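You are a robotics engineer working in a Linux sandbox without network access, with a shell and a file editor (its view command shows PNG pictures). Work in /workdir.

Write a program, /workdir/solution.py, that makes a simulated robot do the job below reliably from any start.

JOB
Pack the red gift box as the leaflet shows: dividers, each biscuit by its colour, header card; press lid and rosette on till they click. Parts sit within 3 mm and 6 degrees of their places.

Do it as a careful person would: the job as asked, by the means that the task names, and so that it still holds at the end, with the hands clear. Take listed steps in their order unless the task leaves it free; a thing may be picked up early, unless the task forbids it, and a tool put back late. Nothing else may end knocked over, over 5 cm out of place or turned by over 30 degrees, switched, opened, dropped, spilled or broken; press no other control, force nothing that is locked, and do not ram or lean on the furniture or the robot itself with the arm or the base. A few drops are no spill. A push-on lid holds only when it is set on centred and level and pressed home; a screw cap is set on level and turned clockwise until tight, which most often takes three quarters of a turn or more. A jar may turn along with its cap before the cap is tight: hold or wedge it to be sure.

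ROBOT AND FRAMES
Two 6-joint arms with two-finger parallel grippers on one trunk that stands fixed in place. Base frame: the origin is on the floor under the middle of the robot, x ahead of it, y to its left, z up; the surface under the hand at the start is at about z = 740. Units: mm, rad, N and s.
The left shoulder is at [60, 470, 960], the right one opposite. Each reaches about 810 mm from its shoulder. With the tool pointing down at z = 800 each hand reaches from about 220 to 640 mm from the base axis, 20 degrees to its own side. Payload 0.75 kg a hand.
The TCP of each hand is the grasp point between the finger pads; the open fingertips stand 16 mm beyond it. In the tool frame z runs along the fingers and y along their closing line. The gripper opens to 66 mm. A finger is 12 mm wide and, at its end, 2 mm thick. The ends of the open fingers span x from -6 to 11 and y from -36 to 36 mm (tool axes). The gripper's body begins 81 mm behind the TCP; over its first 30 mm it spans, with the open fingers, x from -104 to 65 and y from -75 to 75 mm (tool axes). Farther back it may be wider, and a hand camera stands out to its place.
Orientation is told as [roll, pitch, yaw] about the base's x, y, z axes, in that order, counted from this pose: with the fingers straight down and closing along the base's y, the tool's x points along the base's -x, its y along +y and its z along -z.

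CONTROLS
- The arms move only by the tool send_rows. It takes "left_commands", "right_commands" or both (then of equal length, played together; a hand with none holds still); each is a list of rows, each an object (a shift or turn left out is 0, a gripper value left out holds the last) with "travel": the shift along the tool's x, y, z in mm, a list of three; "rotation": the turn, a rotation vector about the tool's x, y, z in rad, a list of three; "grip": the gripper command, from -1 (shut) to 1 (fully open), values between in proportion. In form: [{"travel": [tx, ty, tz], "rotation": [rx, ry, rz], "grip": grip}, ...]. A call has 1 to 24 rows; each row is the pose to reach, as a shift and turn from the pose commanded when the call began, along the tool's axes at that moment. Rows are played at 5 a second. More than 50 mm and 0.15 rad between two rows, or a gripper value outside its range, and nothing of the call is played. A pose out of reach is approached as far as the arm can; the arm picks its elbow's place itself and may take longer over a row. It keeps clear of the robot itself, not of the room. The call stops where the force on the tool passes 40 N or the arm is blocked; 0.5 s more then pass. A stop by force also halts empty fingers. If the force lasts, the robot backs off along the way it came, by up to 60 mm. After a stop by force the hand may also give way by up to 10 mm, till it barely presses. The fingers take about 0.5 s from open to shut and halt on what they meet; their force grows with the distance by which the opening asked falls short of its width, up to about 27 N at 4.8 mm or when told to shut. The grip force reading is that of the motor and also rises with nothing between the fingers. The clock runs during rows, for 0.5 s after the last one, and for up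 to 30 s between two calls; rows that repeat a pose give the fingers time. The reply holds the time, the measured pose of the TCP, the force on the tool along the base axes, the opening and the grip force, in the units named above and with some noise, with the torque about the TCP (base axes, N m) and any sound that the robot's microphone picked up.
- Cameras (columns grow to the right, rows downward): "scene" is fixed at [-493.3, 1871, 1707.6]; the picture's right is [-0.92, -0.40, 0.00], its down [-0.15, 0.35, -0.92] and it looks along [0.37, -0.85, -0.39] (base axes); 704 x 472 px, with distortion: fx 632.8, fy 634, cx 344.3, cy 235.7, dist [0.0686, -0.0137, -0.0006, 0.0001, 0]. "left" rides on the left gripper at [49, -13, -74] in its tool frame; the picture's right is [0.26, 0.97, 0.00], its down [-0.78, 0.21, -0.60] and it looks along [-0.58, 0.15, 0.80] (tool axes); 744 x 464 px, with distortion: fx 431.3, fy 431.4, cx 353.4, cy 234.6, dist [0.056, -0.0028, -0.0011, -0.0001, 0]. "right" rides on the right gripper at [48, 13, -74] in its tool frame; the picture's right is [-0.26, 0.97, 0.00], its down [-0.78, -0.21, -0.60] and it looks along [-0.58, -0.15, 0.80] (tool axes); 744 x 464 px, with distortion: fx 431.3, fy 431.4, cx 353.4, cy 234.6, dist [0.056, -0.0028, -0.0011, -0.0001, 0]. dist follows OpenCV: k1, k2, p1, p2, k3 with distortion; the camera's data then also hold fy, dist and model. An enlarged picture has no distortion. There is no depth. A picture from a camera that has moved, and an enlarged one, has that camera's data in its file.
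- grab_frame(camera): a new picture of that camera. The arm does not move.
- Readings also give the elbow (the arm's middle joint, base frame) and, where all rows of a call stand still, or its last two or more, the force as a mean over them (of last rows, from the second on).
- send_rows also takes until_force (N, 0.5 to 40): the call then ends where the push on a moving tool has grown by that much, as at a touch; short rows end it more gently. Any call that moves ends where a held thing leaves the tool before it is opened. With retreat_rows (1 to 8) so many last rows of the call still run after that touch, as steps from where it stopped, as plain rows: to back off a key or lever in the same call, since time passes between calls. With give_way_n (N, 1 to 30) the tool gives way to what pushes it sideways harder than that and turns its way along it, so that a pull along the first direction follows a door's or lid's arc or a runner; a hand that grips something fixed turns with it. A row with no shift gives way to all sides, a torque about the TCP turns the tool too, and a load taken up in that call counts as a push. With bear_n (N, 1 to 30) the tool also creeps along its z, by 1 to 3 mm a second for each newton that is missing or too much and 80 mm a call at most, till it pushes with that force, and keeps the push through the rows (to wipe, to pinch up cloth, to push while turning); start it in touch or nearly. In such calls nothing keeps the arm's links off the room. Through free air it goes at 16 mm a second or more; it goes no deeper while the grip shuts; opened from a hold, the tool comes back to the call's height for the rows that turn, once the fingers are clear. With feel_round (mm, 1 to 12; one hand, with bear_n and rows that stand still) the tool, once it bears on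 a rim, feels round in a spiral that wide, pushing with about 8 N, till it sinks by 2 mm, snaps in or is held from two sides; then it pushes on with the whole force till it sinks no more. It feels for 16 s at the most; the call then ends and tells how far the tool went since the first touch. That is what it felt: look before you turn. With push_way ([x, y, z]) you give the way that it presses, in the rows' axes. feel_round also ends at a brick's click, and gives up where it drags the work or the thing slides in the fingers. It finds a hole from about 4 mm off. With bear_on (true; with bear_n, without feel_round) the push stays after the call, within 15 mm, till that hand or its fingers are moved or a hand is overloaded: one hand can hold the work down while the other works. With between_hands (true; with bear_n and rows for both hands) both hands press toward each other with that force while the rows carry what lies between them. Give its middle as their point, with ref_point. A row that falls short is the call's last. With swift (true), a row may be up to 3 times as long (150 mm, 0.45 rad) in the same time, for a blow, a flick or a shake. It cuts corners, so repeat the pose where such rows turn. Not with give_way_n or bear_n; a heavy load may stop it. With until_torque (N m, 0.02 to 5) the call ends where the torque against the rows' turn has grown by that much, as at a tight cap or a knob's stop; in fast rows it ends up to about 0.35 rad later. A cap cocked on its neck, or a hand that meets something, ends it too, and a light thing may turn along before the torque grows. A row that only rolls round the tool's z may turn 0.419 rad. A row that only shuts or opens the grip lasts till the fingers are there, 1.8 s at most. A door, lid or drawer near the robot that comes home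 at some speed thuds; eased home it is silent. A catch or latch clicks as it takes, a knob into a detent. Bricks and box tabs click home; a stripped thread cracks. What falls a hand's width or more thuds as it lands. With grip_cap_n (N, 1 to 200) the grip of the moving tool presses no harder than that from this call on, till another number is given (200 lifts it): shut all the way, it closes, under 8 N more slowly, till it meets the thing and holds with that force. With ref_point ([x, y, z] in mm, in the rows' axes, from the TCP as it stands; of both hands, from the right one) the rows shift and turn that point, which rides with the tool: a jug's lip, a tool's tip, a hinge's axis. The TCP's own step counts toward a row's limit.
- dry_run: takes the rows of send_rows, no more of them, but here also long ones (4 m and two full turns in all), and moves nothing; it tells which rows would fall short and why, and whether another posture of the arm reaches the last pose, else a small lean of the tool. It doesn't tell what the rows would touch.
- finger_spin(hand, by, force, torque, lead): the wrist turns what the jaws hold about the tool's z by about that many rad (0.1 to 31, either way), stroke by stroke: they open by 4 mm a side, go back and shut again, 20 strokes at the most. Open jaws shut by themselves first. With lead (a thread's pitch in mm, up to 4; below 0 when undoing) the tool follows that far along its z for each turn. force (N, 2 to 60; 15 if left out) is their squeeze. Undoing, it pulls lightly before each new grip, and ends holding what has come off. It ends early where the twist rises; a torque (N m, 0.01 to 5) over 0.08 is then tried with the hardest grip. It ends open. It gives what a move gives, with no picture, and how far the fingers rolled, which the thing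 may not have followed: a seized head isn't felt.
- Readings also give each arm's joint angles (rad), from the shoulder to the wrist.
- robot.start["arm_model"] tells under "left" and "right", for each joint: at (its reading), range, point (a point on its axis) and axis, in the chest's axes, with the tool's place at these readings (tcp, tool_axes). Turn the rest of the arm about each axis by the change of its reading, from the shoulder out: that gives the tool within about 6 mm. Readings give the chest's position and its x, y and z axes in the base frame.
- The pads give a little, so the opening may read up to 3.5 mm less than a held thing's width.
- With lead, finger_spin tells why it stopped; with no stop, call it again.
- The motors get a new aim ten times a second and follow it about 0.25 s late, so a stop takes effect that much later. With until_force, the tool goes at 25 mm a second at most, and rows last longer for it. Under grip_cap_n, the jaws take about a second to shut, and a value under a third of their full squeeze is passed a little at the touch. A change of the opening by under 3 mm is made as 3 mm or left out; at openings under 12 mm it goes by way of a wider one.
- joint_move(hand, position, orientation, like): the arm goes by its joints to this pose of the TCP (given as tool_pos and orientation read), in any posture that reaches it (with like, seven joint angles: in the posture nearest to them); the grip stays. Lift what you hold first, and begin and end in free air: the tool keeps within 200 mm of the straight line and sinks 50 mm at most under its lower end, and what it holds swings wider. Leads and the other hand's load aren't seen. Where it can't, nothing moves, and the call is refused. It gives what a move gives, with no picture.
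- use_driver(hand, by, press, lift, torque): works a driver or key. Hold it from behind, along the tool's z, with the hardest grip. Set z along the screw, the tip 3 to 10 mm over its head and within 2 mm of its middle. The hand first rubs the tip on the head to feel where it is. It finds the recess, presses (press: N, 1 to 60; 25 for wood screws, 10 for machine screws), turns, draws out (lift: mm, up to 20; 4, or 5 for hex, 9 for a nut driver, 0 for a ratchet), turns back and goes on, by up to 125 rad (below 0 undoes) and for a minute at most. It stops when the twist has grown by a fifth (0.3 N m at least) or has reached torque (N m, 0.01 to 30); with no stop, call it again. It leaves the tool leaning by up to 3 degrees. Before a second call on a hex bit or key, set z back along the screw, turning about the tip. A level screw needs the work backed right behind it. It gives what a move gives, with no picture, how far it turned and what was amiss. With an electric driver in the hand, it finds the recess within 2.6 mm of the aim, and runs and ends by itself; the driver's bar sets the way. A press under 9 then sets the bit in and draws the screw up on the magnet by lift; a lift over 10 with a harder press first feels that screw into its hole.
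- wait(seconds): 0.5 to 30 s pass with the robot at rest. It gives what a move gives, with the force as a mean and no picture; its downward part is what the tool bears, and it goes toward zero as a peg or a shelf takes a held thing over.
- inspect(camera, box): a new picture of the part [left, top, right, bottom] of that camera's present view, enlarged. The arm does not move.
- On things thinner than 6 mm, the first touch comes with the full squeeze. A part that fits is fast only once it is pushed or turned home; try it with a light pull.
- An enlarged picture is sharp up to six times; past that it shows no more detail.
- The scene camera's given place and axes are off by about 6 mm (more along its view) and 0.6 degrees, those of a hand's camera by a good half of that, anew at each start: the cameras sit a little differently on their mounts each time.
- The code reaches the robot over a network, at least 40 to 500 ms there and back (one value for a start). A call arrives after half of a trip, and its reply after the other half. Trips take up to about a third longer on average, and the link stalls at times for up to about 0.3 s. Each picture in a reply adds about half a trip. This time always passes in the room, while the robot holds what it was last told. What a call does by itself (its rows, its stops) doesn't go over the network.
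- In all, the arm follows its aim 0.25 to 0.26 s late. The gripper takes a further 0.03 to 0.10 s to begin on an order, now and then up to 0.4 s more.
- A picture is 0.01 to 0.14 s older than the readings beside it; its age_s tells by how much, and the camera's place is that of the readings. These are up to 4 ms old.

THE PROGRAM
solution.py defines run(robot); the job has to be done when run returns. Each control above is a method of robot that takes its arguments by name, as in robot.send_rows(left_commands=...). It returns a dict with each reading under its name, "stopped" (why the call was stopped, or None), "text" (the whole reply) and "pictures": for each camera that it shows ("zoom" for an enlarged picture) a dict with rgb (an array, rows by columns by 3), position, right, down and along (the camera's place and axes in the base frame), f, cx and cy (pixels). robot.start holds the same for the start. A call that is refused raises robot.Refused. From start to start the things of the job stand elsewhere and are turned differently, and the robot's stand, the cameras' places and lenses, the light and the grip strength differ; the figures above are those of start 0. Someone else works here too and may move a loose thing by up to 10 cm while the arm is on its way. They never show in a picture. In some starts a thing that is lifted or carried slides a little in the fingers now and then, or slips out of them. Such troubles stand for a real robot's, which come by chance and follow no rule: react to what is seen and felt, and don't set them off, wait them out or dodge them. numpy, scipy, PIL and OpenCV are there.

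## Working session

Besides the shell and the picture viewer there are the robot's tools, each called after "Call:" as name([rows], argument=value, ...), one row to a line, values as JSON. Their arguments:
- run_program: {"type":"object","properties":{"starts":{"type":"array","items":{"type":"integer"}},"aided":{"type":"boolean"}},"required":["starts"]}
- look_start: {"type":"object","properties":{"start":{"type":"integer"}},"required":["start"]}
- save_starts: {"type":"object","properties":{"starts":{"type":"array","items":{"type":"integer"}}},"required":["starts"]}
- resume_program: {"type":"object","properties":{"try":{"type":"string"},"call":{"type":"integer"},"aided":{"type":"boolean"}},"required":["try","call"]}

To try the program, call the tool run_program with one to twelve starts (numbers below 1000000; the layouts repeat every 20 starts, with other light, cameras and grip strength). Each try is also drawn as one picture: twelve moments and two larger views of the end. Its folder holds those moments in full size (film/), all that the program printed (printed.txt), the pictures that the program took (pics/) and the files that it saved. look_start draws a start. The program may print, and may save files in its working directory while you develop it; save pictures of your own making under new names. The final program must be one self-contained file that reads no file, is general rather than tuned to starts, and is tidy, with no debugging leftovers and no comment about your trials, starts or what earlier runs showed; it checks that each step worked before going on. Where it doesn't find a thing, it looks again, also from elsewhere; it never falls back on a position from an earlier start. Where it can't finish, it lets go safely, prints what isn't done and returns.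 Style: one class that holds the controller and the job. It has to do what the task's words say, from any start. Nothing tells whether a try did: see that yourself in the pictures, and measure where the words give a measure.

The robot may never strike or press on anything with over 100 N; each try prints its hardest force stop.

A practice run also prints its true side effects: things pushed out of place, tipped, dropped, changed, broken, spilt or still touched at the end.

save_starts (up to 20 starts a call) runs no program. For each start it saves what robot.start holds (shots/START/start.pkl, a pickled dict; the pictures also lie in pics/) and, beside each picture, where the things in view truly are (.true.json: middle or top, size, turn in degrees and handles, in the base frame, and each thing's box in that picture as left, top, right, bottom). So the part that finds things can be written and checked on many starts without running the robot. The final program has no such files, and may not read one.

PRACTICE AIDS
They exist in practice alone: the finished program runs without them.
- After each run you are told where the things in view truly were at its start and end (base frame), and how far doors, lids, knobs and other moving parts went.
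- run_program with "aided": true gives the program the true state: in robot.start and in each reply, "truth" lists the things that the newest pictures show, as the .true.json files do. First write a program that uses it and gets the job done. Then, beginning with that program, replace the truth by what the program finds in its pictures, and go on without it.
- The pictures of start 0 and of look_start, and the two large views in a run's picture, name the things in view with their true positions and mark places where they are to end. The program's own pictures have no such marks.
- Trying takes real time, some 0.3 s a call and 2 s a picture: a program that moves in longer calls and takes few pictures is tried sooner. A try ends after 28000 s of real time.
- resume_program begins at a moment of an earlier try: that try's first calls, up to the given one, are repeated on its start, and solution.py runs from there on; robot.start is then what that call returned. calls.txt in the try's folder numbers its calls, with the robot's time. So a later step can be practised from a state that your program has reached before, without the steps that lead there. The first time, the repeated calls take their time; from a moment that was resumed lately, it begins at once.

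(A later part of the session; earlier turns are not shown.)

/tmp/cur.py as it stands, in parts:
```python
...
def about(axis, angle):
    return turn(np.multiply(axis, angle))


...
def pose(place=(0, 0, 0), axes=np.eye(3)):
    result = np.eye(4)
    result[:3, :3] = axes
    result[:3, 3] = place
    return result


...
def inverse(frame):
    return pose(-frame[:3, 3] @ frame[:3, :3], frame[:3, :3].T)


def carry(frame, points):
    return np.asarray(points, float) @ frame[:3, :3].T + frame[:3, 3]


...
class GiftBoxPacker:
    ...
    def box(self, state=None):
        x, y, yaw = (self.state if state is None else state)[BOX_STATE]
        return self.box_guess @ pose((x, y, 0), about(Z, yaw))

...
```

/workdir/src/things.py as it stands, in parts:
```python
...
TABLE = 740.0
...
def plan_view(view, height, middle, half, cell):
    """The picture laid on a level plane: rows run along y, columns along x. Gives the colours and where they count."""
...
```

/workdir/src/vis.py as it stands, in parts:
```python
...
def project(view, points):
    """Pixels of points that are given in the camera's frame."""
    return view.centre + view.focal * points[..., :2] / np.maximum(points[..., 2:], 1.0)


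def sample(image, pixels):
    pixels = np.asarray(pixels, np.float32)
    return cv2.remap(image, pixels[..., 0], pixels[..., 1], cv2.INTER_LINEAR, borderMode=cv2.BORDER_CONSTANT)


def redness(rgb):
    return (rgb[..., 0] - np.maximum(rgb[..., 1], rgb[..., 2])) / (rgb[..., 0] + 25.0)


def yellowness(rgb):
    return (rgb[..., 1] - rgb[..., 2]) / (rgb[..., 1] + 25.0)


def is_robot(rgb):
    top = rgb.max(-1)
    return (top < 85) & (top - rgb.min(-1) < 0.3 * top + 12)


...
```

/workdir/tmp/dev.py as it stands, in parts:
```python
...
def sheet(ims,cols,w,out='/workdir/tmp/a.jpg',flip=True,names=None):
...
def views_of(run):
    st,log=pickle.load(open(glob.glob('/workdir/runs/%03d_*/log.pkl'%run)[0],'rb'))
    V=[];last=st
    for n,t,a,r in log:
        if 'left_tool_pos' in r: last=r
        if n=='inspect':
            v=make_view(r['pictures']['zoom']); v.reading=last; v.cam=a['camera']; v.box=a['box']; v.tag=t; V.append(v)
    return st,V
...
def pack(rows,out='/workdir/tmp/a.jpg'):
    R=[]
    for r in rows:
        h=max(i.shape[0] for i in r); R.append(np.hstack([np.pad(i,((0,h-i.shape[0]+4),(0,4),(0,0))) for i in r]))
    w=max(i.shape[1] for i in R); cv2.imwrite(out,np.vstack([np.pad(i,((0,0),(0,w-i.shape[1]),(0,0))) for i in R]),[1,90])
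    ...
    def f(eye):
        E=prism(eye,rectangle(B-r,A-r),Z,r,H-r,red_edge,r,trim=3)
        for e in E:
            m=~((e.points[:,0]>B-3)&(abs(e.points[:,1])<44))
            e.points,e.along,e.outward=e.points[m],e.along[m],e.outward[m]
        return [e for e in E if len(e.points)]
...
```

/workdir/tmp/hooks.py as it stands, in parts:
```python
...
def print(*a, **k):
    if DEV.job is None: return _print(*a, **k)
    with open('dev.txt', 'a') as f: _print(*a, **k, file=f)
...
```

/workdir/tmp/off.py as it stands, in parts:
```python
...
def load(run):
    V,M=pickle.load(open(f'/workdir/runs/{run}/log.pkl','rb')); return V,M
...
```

View /workdir/tmp/a.jpg

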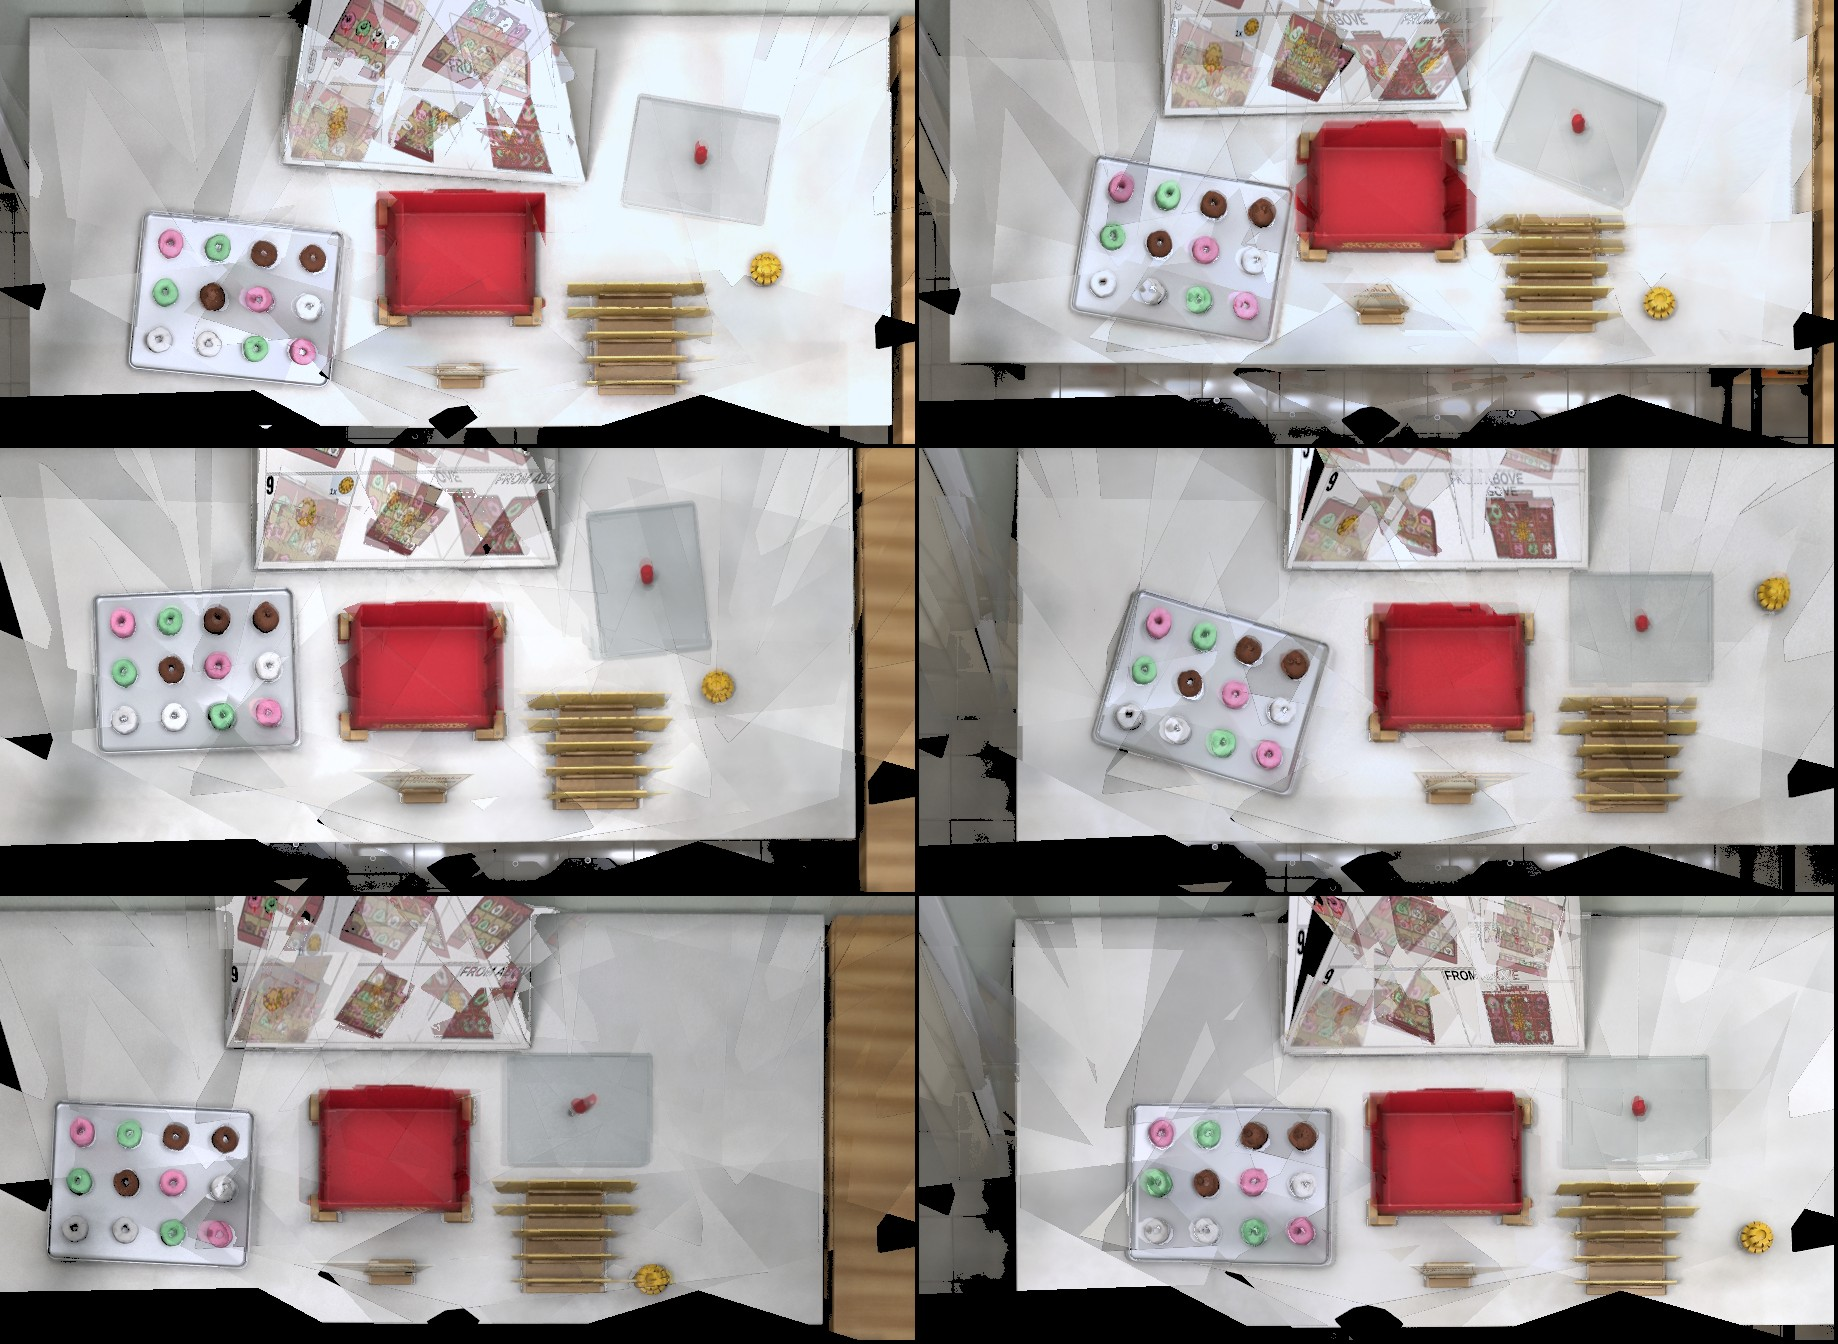

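```bash
cd /workdir; cat > tmp/t.py <<'E'
exec(open('tmp/off.py').read())
from scipy.optimize import minimize
A=pickle.load(open('/tmp/A.pkl','rb'))
ims=[]
for s,(job,views,T) in A.items():
    B=job.box()
    def stack(p,cell=3,ur=(-180,180),vr=(10,200)):
        F=B@pose((p[0],0,0),about(Z,p[1]/100)@about(Y,p[2]/100))
        u,w=np.meshgrid(np.arange(ur[1],ur[0],-cell),np.arange(vr[1],vr[0],-cell)); P=carry(F,np.stack([0*u,u,w],-1)); st=[]
        for v in views:
            seen=carry(inverse(v.camera),P); px=project(v,seen); rgb=sample(v.rgb,np.clip(px,-100,2000))
            ok=(seen[...,2]>20)&np.all((px>2)&(px<np.array(v.rgb.shape[1::-1])-3),-1)&~is_robot(rgb)
            st.append(np.where(ok[...,None],rgb,np.nan))
        return np.array(st)
    def cost(p):
        r=redness(stack(p)); return np.nanmean(np.abs(r-np.nanmedian(r,0)))
    best=min(((cost((d,0,l)),d,l) for d in (115,125,135) for l in (20,35,50)))
    p=minimize(cost,(best[1],0,best[2]),method='Nelder-Mead',options=dict(initial_simplex=np.array((best[1],0,best[2]))+np.vstack([np.zeros(3),5*np.eye(3)]),xatol=.3,maxfev=90)).x
    print(s,B[:2,3],p[0],'yaw',p[1]*.573,'lean',p[2]*.573)
    ims.append(np.nan_to_num(np.nanmedian(stack(p,1,(-300,300),(-20,380)),0)).clip(0,255).astype(np.uint8)[:,:,::-1])
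pack([ims[:3],ims[3:]])
E
python tmp/t.py 2>&1 | grep -v -E "Warn|nanm"
```

```text
0 [445.92 -54.58] 120.2205184730172 yaw -4.468182446610638 lean 30.114882336928872
6 [537.93 -57.09] 119.74088870558069 yaw 1.197983418768541 lean 29.888756637995456
7 [493.34   0.34] 151.83271192126236 yaw 0.25238341776307754 lean 30.047593490715062
12 [ 491.86 -156.39] 152.08684201872063 yaw -0.4485660511031299 lean 30.074452438794488
13 [445.22  43.45] 150.80972703626776 yaw -0.009005896821536517 lean 30.432961828410882
17 [ 440.89 -152.2 ] 150.41451000227386 yaw -0.2253382926263416 lean 30.61669320914184
```

View /workdir/tmp/a.jpg

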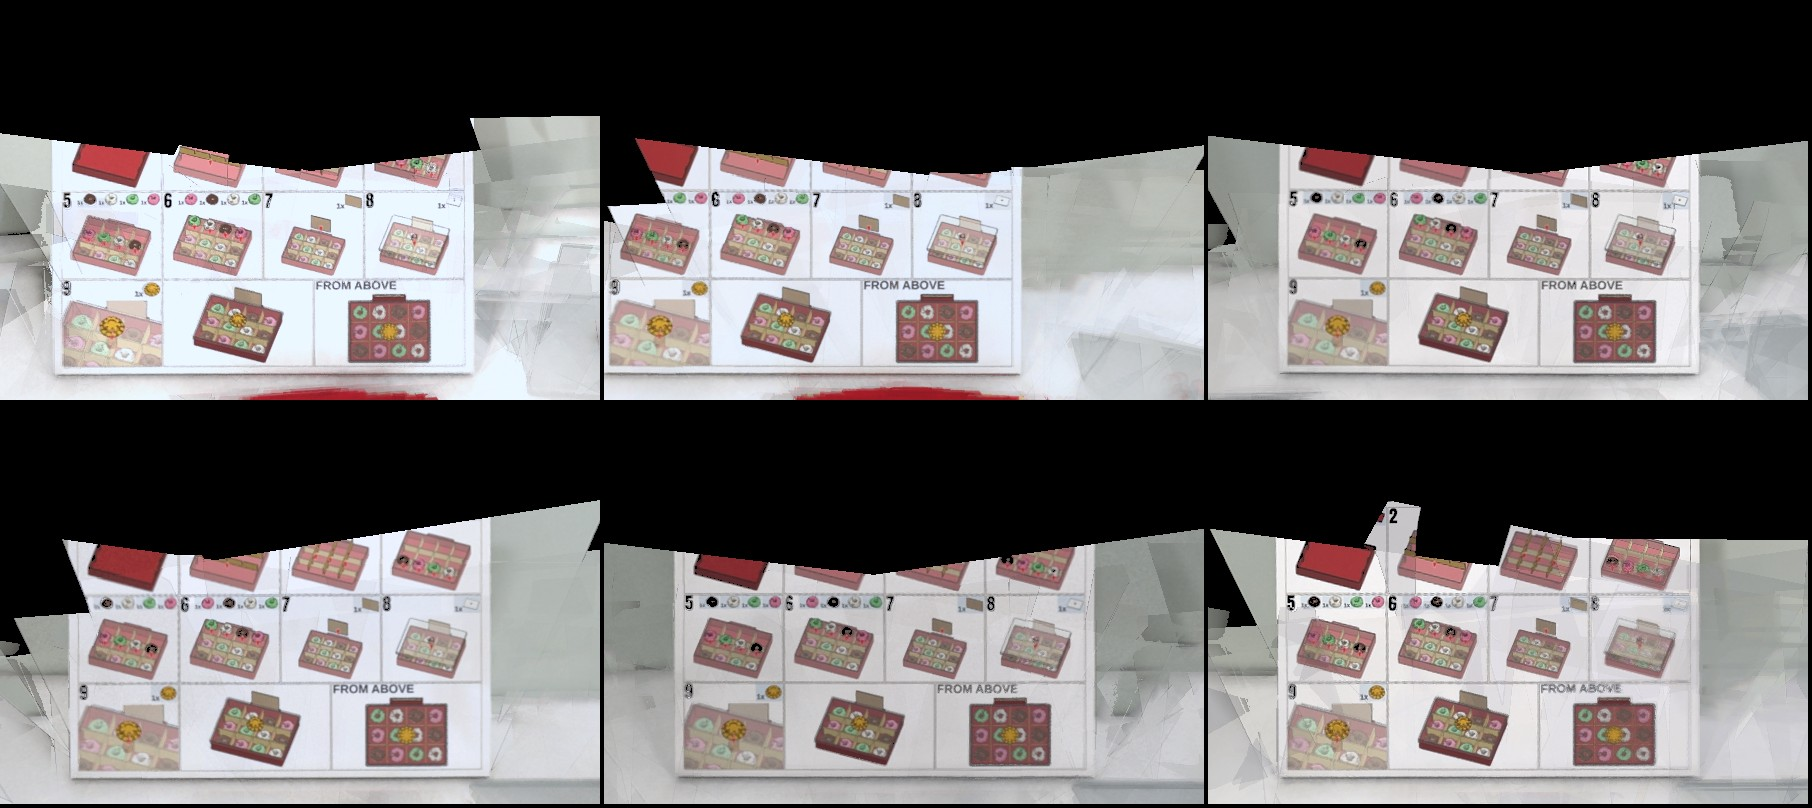

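```bash
cd /workdir; cat > tmp/t.py <<'E'
exec(open('tmp/off.py').read())
A=pickle.load(open('/tmp/A.pkl','rb'))
ims=[]
for s,(job,views,T) in A.items():
    B=job.box(); row=[]
    for v in views:
        c=carry(inverse(v.camera),carry(B,(-150,0,35))); px=project(v,c)
        if c[2]>50 and 40<px[0]<700 and 40<px[1]<420 and is_robot(v.rgb[int(px[1])-15:int(px[1])+15,int(px[0])-15:int(px[0])+15]).mean()<0.3:
            im=cv2.getRectSubPix(v.rgb,(150,150),tuple(px)); row.append(cv2.resize(im.clip(0,255).astype(np.uint8)[::-1,::-1,::-1],None,fx=2,fy=2,interpolation=cv2.INTER_CUBIC))
    ims+=row[:3]
pack([ims[i:i+6] for i in range(0,len(ims),6)])
E
python tmp/t.py 2>&1 | grep -v -E "Warn|nanm"; cp tmp/a.jpg tmp/b.jpg; cat > tmp/t.py <<'E'
exec(open('tmp/dev.py').read())
st,V=views_of(6)
sheet([V[i].rgb.clip(0,255).astype(np.uint8)[:,:,::-1] for i in range(22,31)],3,620,names=list(range(22,31)))
E
python tmp/t.py
```

```text
(no output)
```

View /workdir/tmp/b.jpg

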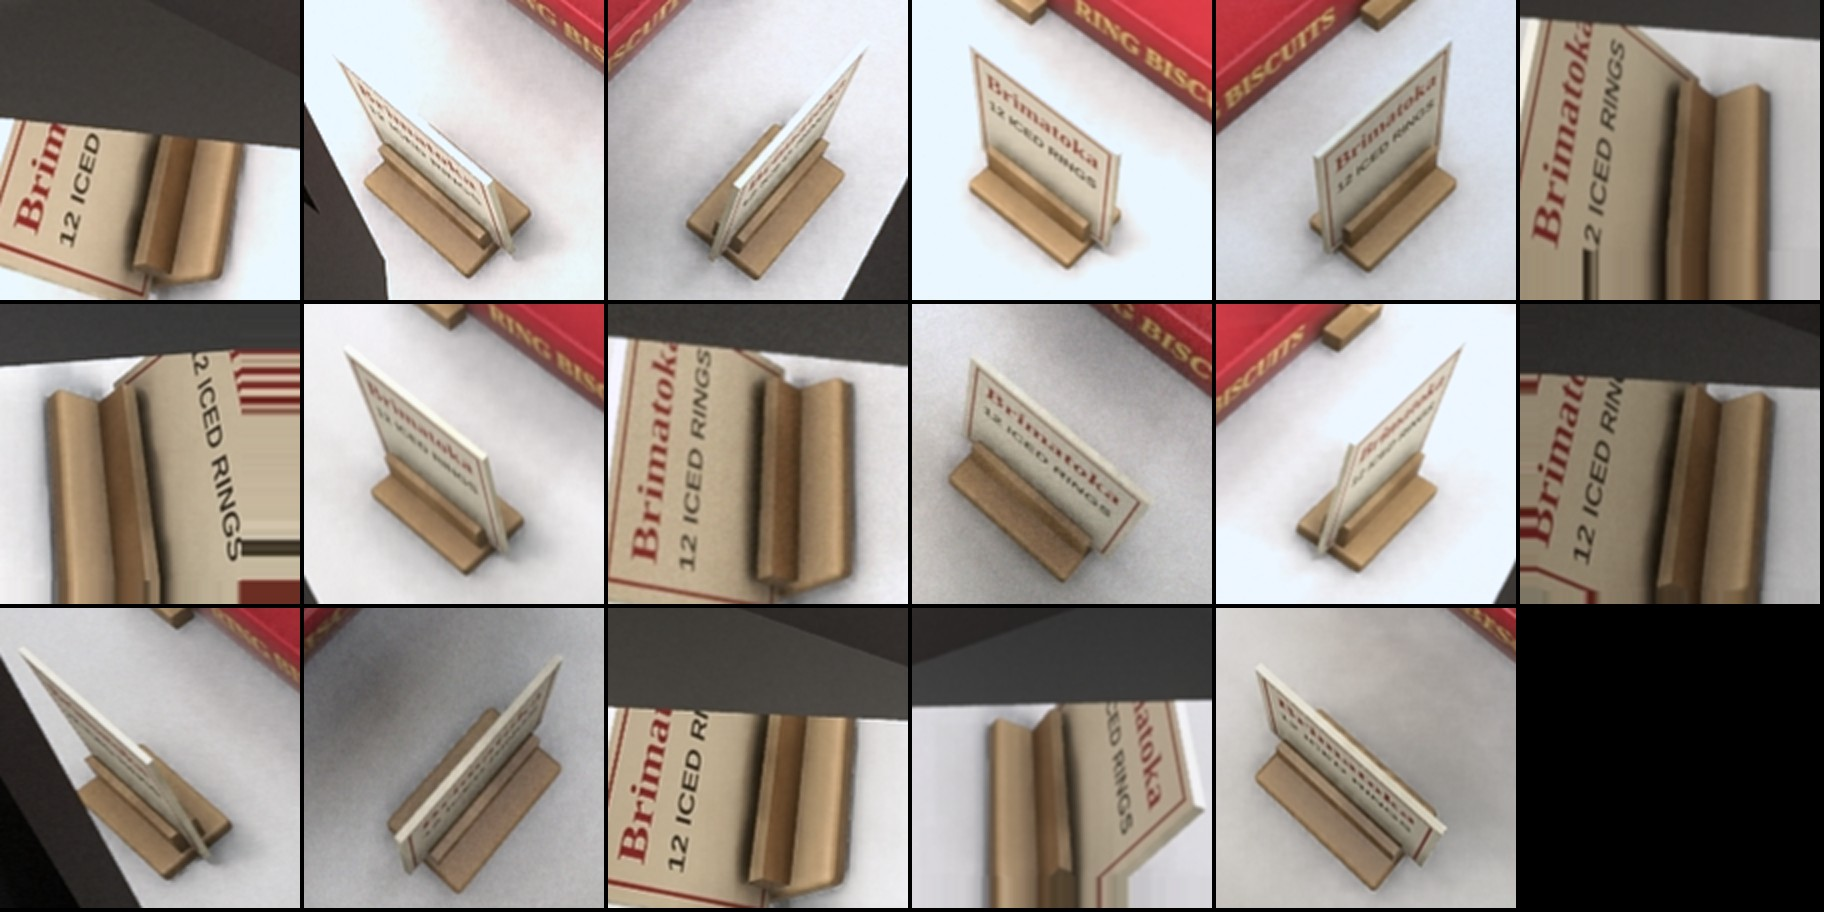

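View /workdir/tmp/a.jpg

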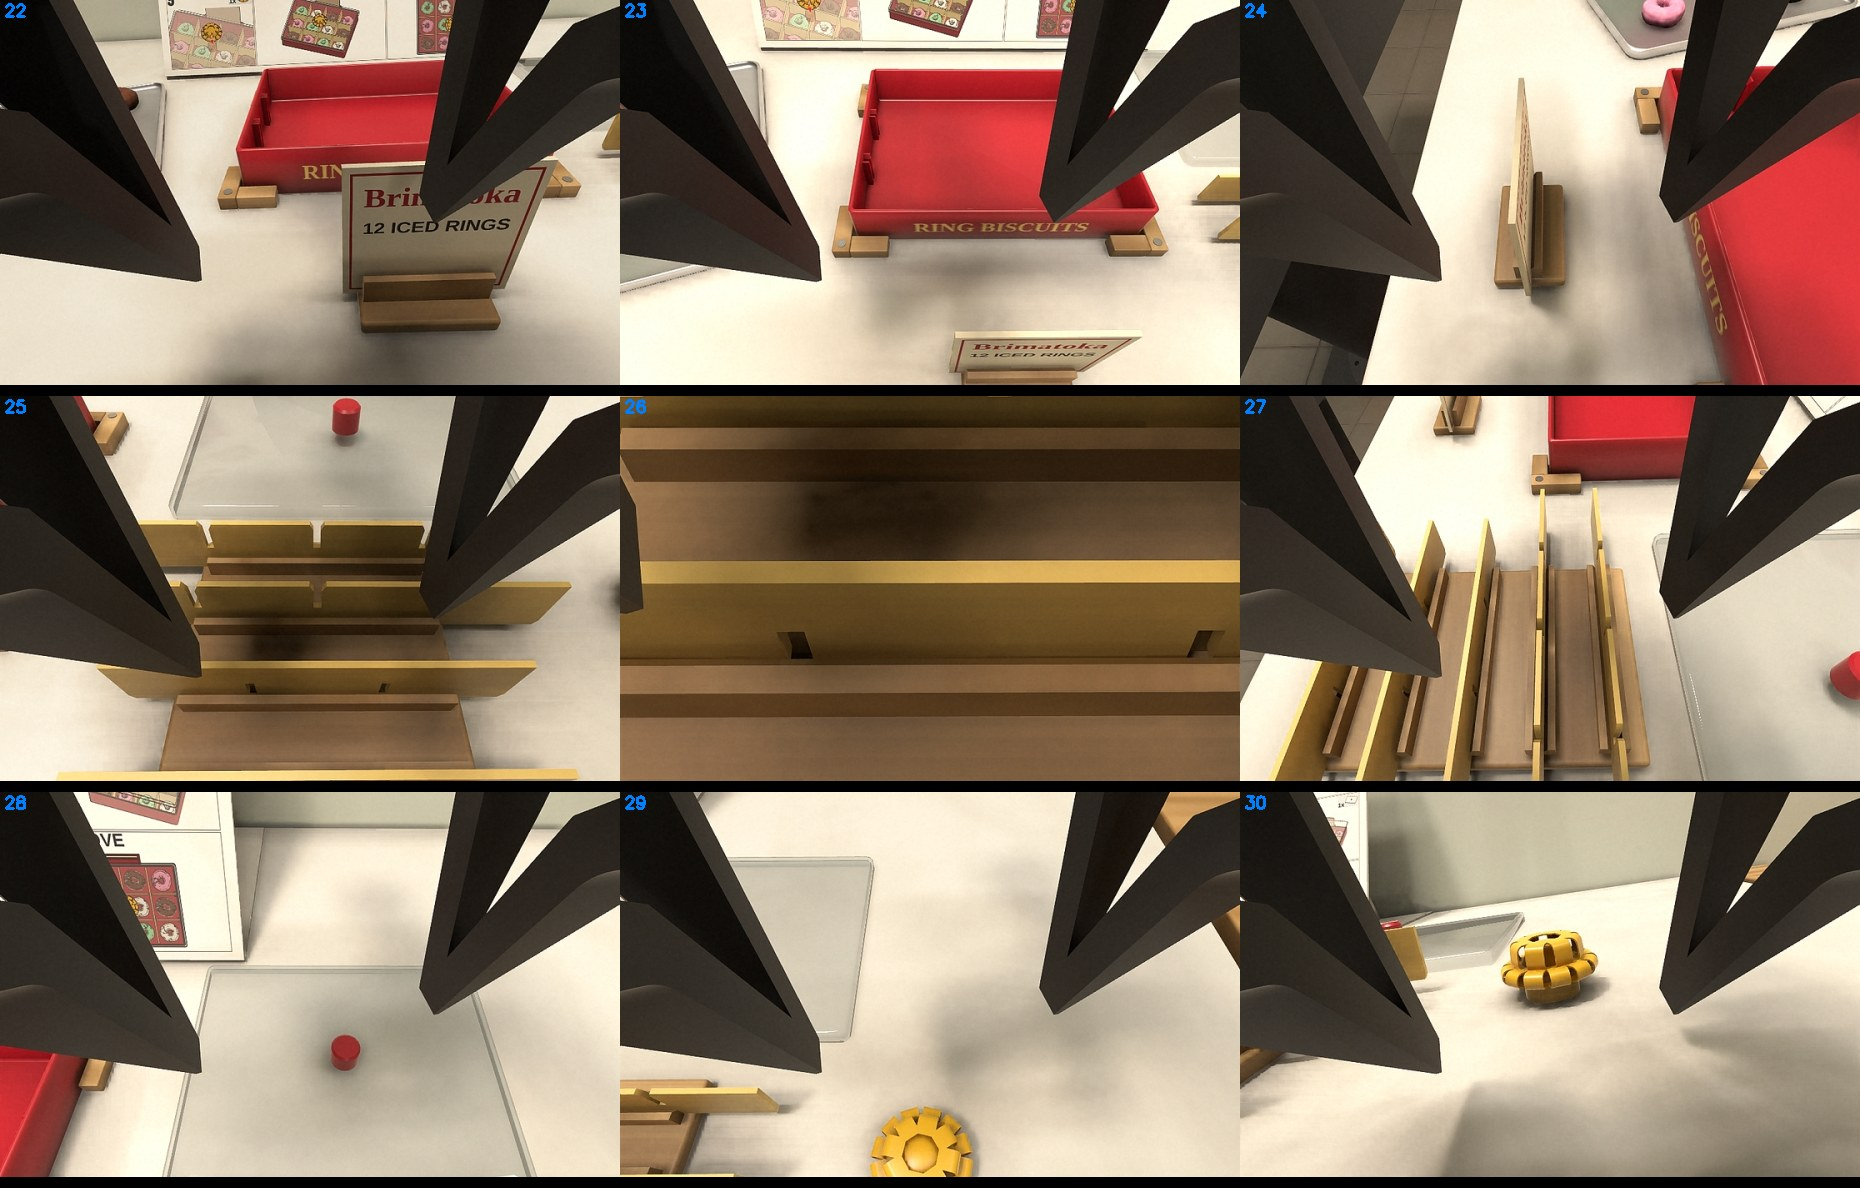

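```bash
cd /workdir; cat > tmp/t.py <<'E'
exec(open('tmp/off.py').read())
A=pickle.load(open('/tmp/A.pkl','rb'))
def ring_score(view,middle,half,cell=1.5):
    rgb,counts,points=plan_view(view,TABLE+13,middle,half,cell)
    smooth=cv2.GaussianBlur(np.log(rgb+20),(0,0),0.8)
    slope=cv2.Sobel(smooth,-1,1,0)+1j*cv2.Sobel(smooth,-1,0,1)
    field=np.sum(slope**2,-1)/(np.sum(np.abs(slope)**2,-1)+0.25**2)*cv2.erode(counts.astype(np.uint8),np.ones((5,5)))
    g=np.arange(-16,17)*cell; w=g[None]+1j*g[:,None]; r=np.abs(w)
    k1=np.exp(-((r-18.8)/2)**2); k2=np.exp(-((r-4.5)/2)**2)
    k=(0.7*k1/k1.sum()+0.3*k2/k2.sum())*np.exp(2j*np.angle(w))
    sc=cv2.filter2D(field.real.astype(np.float32),-1,k.real)+cv2.filter2D(field.imag.astype(np.float32),-1,k.imag)
    return sc,cv2.filter2D(counts.astype(np.float32),-1,np.abs(k)),points,rgb
cols=[]
for s,(job,views,T) in A.items():
    R=[ring_score(v,(480,0),(280,620)) for v in views]
    W=np.array([r[1]>0.8 for r in R]); S=np.array([r[0] for r in R]); 
    sc=(S*W).sum(0)/(W.sum(0)+0.3); P=R[0][2]
    pk=np.argwhere((sc==cv2.dilate(sc,np.ones((21,21))))&(sc>0.15)); pk=pk[np.argsort(-sc[tuple(pk.T)])][:16]
    tr=np.array([t['centre'][:2] for t in T if 'bisc' in t['name']])
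    print(s,' '.join('%.2f(%.0f|%d,%.2f)'%(sc[tuple(p)],np.linalg.norm(tr-P[tuple(p)][:2],axis=1).min(),W[:,p[0],p[1]].sum(),S[W[:,p[0],p[1]],p[0],p[1]].min()) for p in pk))
    g=np.arange(-10,11)*1.5; r=np.hypot(g[None],g[:,None]); m=(r>8)&(r<14)
    for p in pk[:12]:
        for k in np.flatnonzero(W[:,p[0],p[1]]):
            cols.append(np.median(R[k][3][p[0]-10:p[0]+11,p[1]-10:p[1]+11][m],0))
cols=np.array(cols)
# colour scatter
im=np.zeros((700,1400,3),np.uint8)
def put(c,mk):
    r,y=redness(c),yellowness(c); col=tuple(int(a) for a in c[::-1].clip(0,255))
    cv2.circle(im,(int(200+800*(c[0]-c[1])/(c[0]+25)),int(550-600*y)),mk,col,-1)
    cv2.circle(im,(int(900+800*(c[0]-c[1])/(c[0]+25)),int(690-2.5*c.max())),mk,col,-1)
for c in cols: put(c,3)
for s,(job,views,T) in A.items():
    B=job.box()
    pts=[(-48-32*k+dx,-245+dy,z) for k in range(5) for dx,dy,z in ((0,30,30),(0,-30,30),(0,12,36),(0,-12,36),(16,0,8))]+[(-161,0,8),(-161,10,8),(-150,10,30),(-150,-10,30)]
    for v in views[7:]:
        c=carry(inverse(v.camera),carry(B,pts)); px=project(v,c); ok=(c[:,2]>50)&np.all((px>3)&(px<(740,458)),1)
        if ok.any():
            for col in sample(v.rgb,px[ok][None])[0]:
                if not is_robot(col): put(col,1)
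for t in np.arange(-0.2,0.65,0.1):
    cv2.putText(im,'%.1f'%t,(int(190+800*t),690),0,0.4,(255,255,255)); cv2.putText(im,'%.1f'%t,(0,int(555-600*t)),0,0.4,(255,255,255)); cv2.putText(im,'%.1f'%t,(int(890+800*t),690),0,0.4,(255,255,255))
cv2.imwrite('tmp/a.png',im)
E
python tmp/t.py 2>&1 | grep -v -E "Warn|nanm"
```

```text
0 0.59(7|3,0.45) 0.55(68|3,0.57) 0.54(4|2,0.61) 0.47(4|2,0.49) 0.46(5|5,0.31) 0.43(5|2,0.35) 0.39(4|2,0.26) 0.39(9|3,0.23) 0.37(8|2,0.17) 0.36(6|1,0.47) 0.35(7|7,0.29) 0.31(6|5,0.12) 0.27(625|3,0.22) 0.23(38|1,0.30) 0.19(502|3,0.20) 0.19(505|2,0.18)
6 0.47(4|4,0.30) 0.44(4|3,0.25) 0.36(573|2,0.40) 0.35(3|4,0.18) 0.35(1|3,0.17) 0.35(2|2,0.34) 0.35(4|3,0.32) 0.34(2|4,0.22) 0.34(3|6,0.23) 0.31(2|3,0.23) 0.29(64|4,0.09) 0.29(3|1,0.38) 0.29(189|1,0.37) 0.27(4|2,0.23) 0.25(208|1,0.33) 0.23(158|1,0.29)
7 0.47(3|2,0.37) 0.47(7|3,0.35) 0.43(68|4,0.40) 0.40(6|3,0.35) 0.40(1|2,0.40) 0.40(2|4,0.24) 0.39(7|6,0.26) 0.38(2|2,0.44) 0.35(13|2,0.23) 0.29(628|5,0.18) 0.27(296|1,0.35) 0.25(276|1,0.33) 0.25(11|8,0.16) 0.22(306|2,0.21) 0.20(43|4,0.19) 0.19(425|2,0.16)
12 0.62(67|3,0.58) 0.50(2|3,0.40) 0.47(3|3,0.35) 0.45(6|5,0.30) 0.42(6|4,0.27) 0.38(2|4,0.22) 0.37(4|4,0.22) 0.36(3|4,0.26) 0.33(4|4,0.24) 0.30(5|3,0.26) 0.27(4|1,0.36) 0.26(9|1,0.33) 0.25(677|5,0.16) 0.22(328|6,0.10) 0.20(46|2,0.22) 0.20(453|2,0.23)
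13 0.54(5|1,0.71) 0.52(8|2,0.38) 0.49(65|2,0.45) 0.44(8|2,0.51) 0.42(7|1,0.55) 0.40(7|1,0.52) 0.40(7|4,0.23) 0.39(6|1,0.51) 0.34(7|1,0.44) 0.33(6|1,0.43) 0.31(9|1,0.40) 0.30(606|2,0.20) 0.21(498|9,0.13) 0.19(898|1,0.25) 0.17(260|2,0.17) 0.17(39|1,0.22)
17 0.53(68|2,0.50) 0.52(7|3,0.43) 0.49(9|4,0.30) 0.41(11|3,0.33) 0.38(4|5,0.18) 0.37(8|4,0.30) 0.35(10|2,0.21) 0.35(7|5,0.20) 0.34(8|3,0.36) 0.32(6|3,0.30) 0.31(11|2,0.16) 0.29(633|2,0.31) 0.23(10|4,0.17) 0.22(495|1,0.28) 0.21(45|3,0.20) 0.20(488|2,0.20)
```

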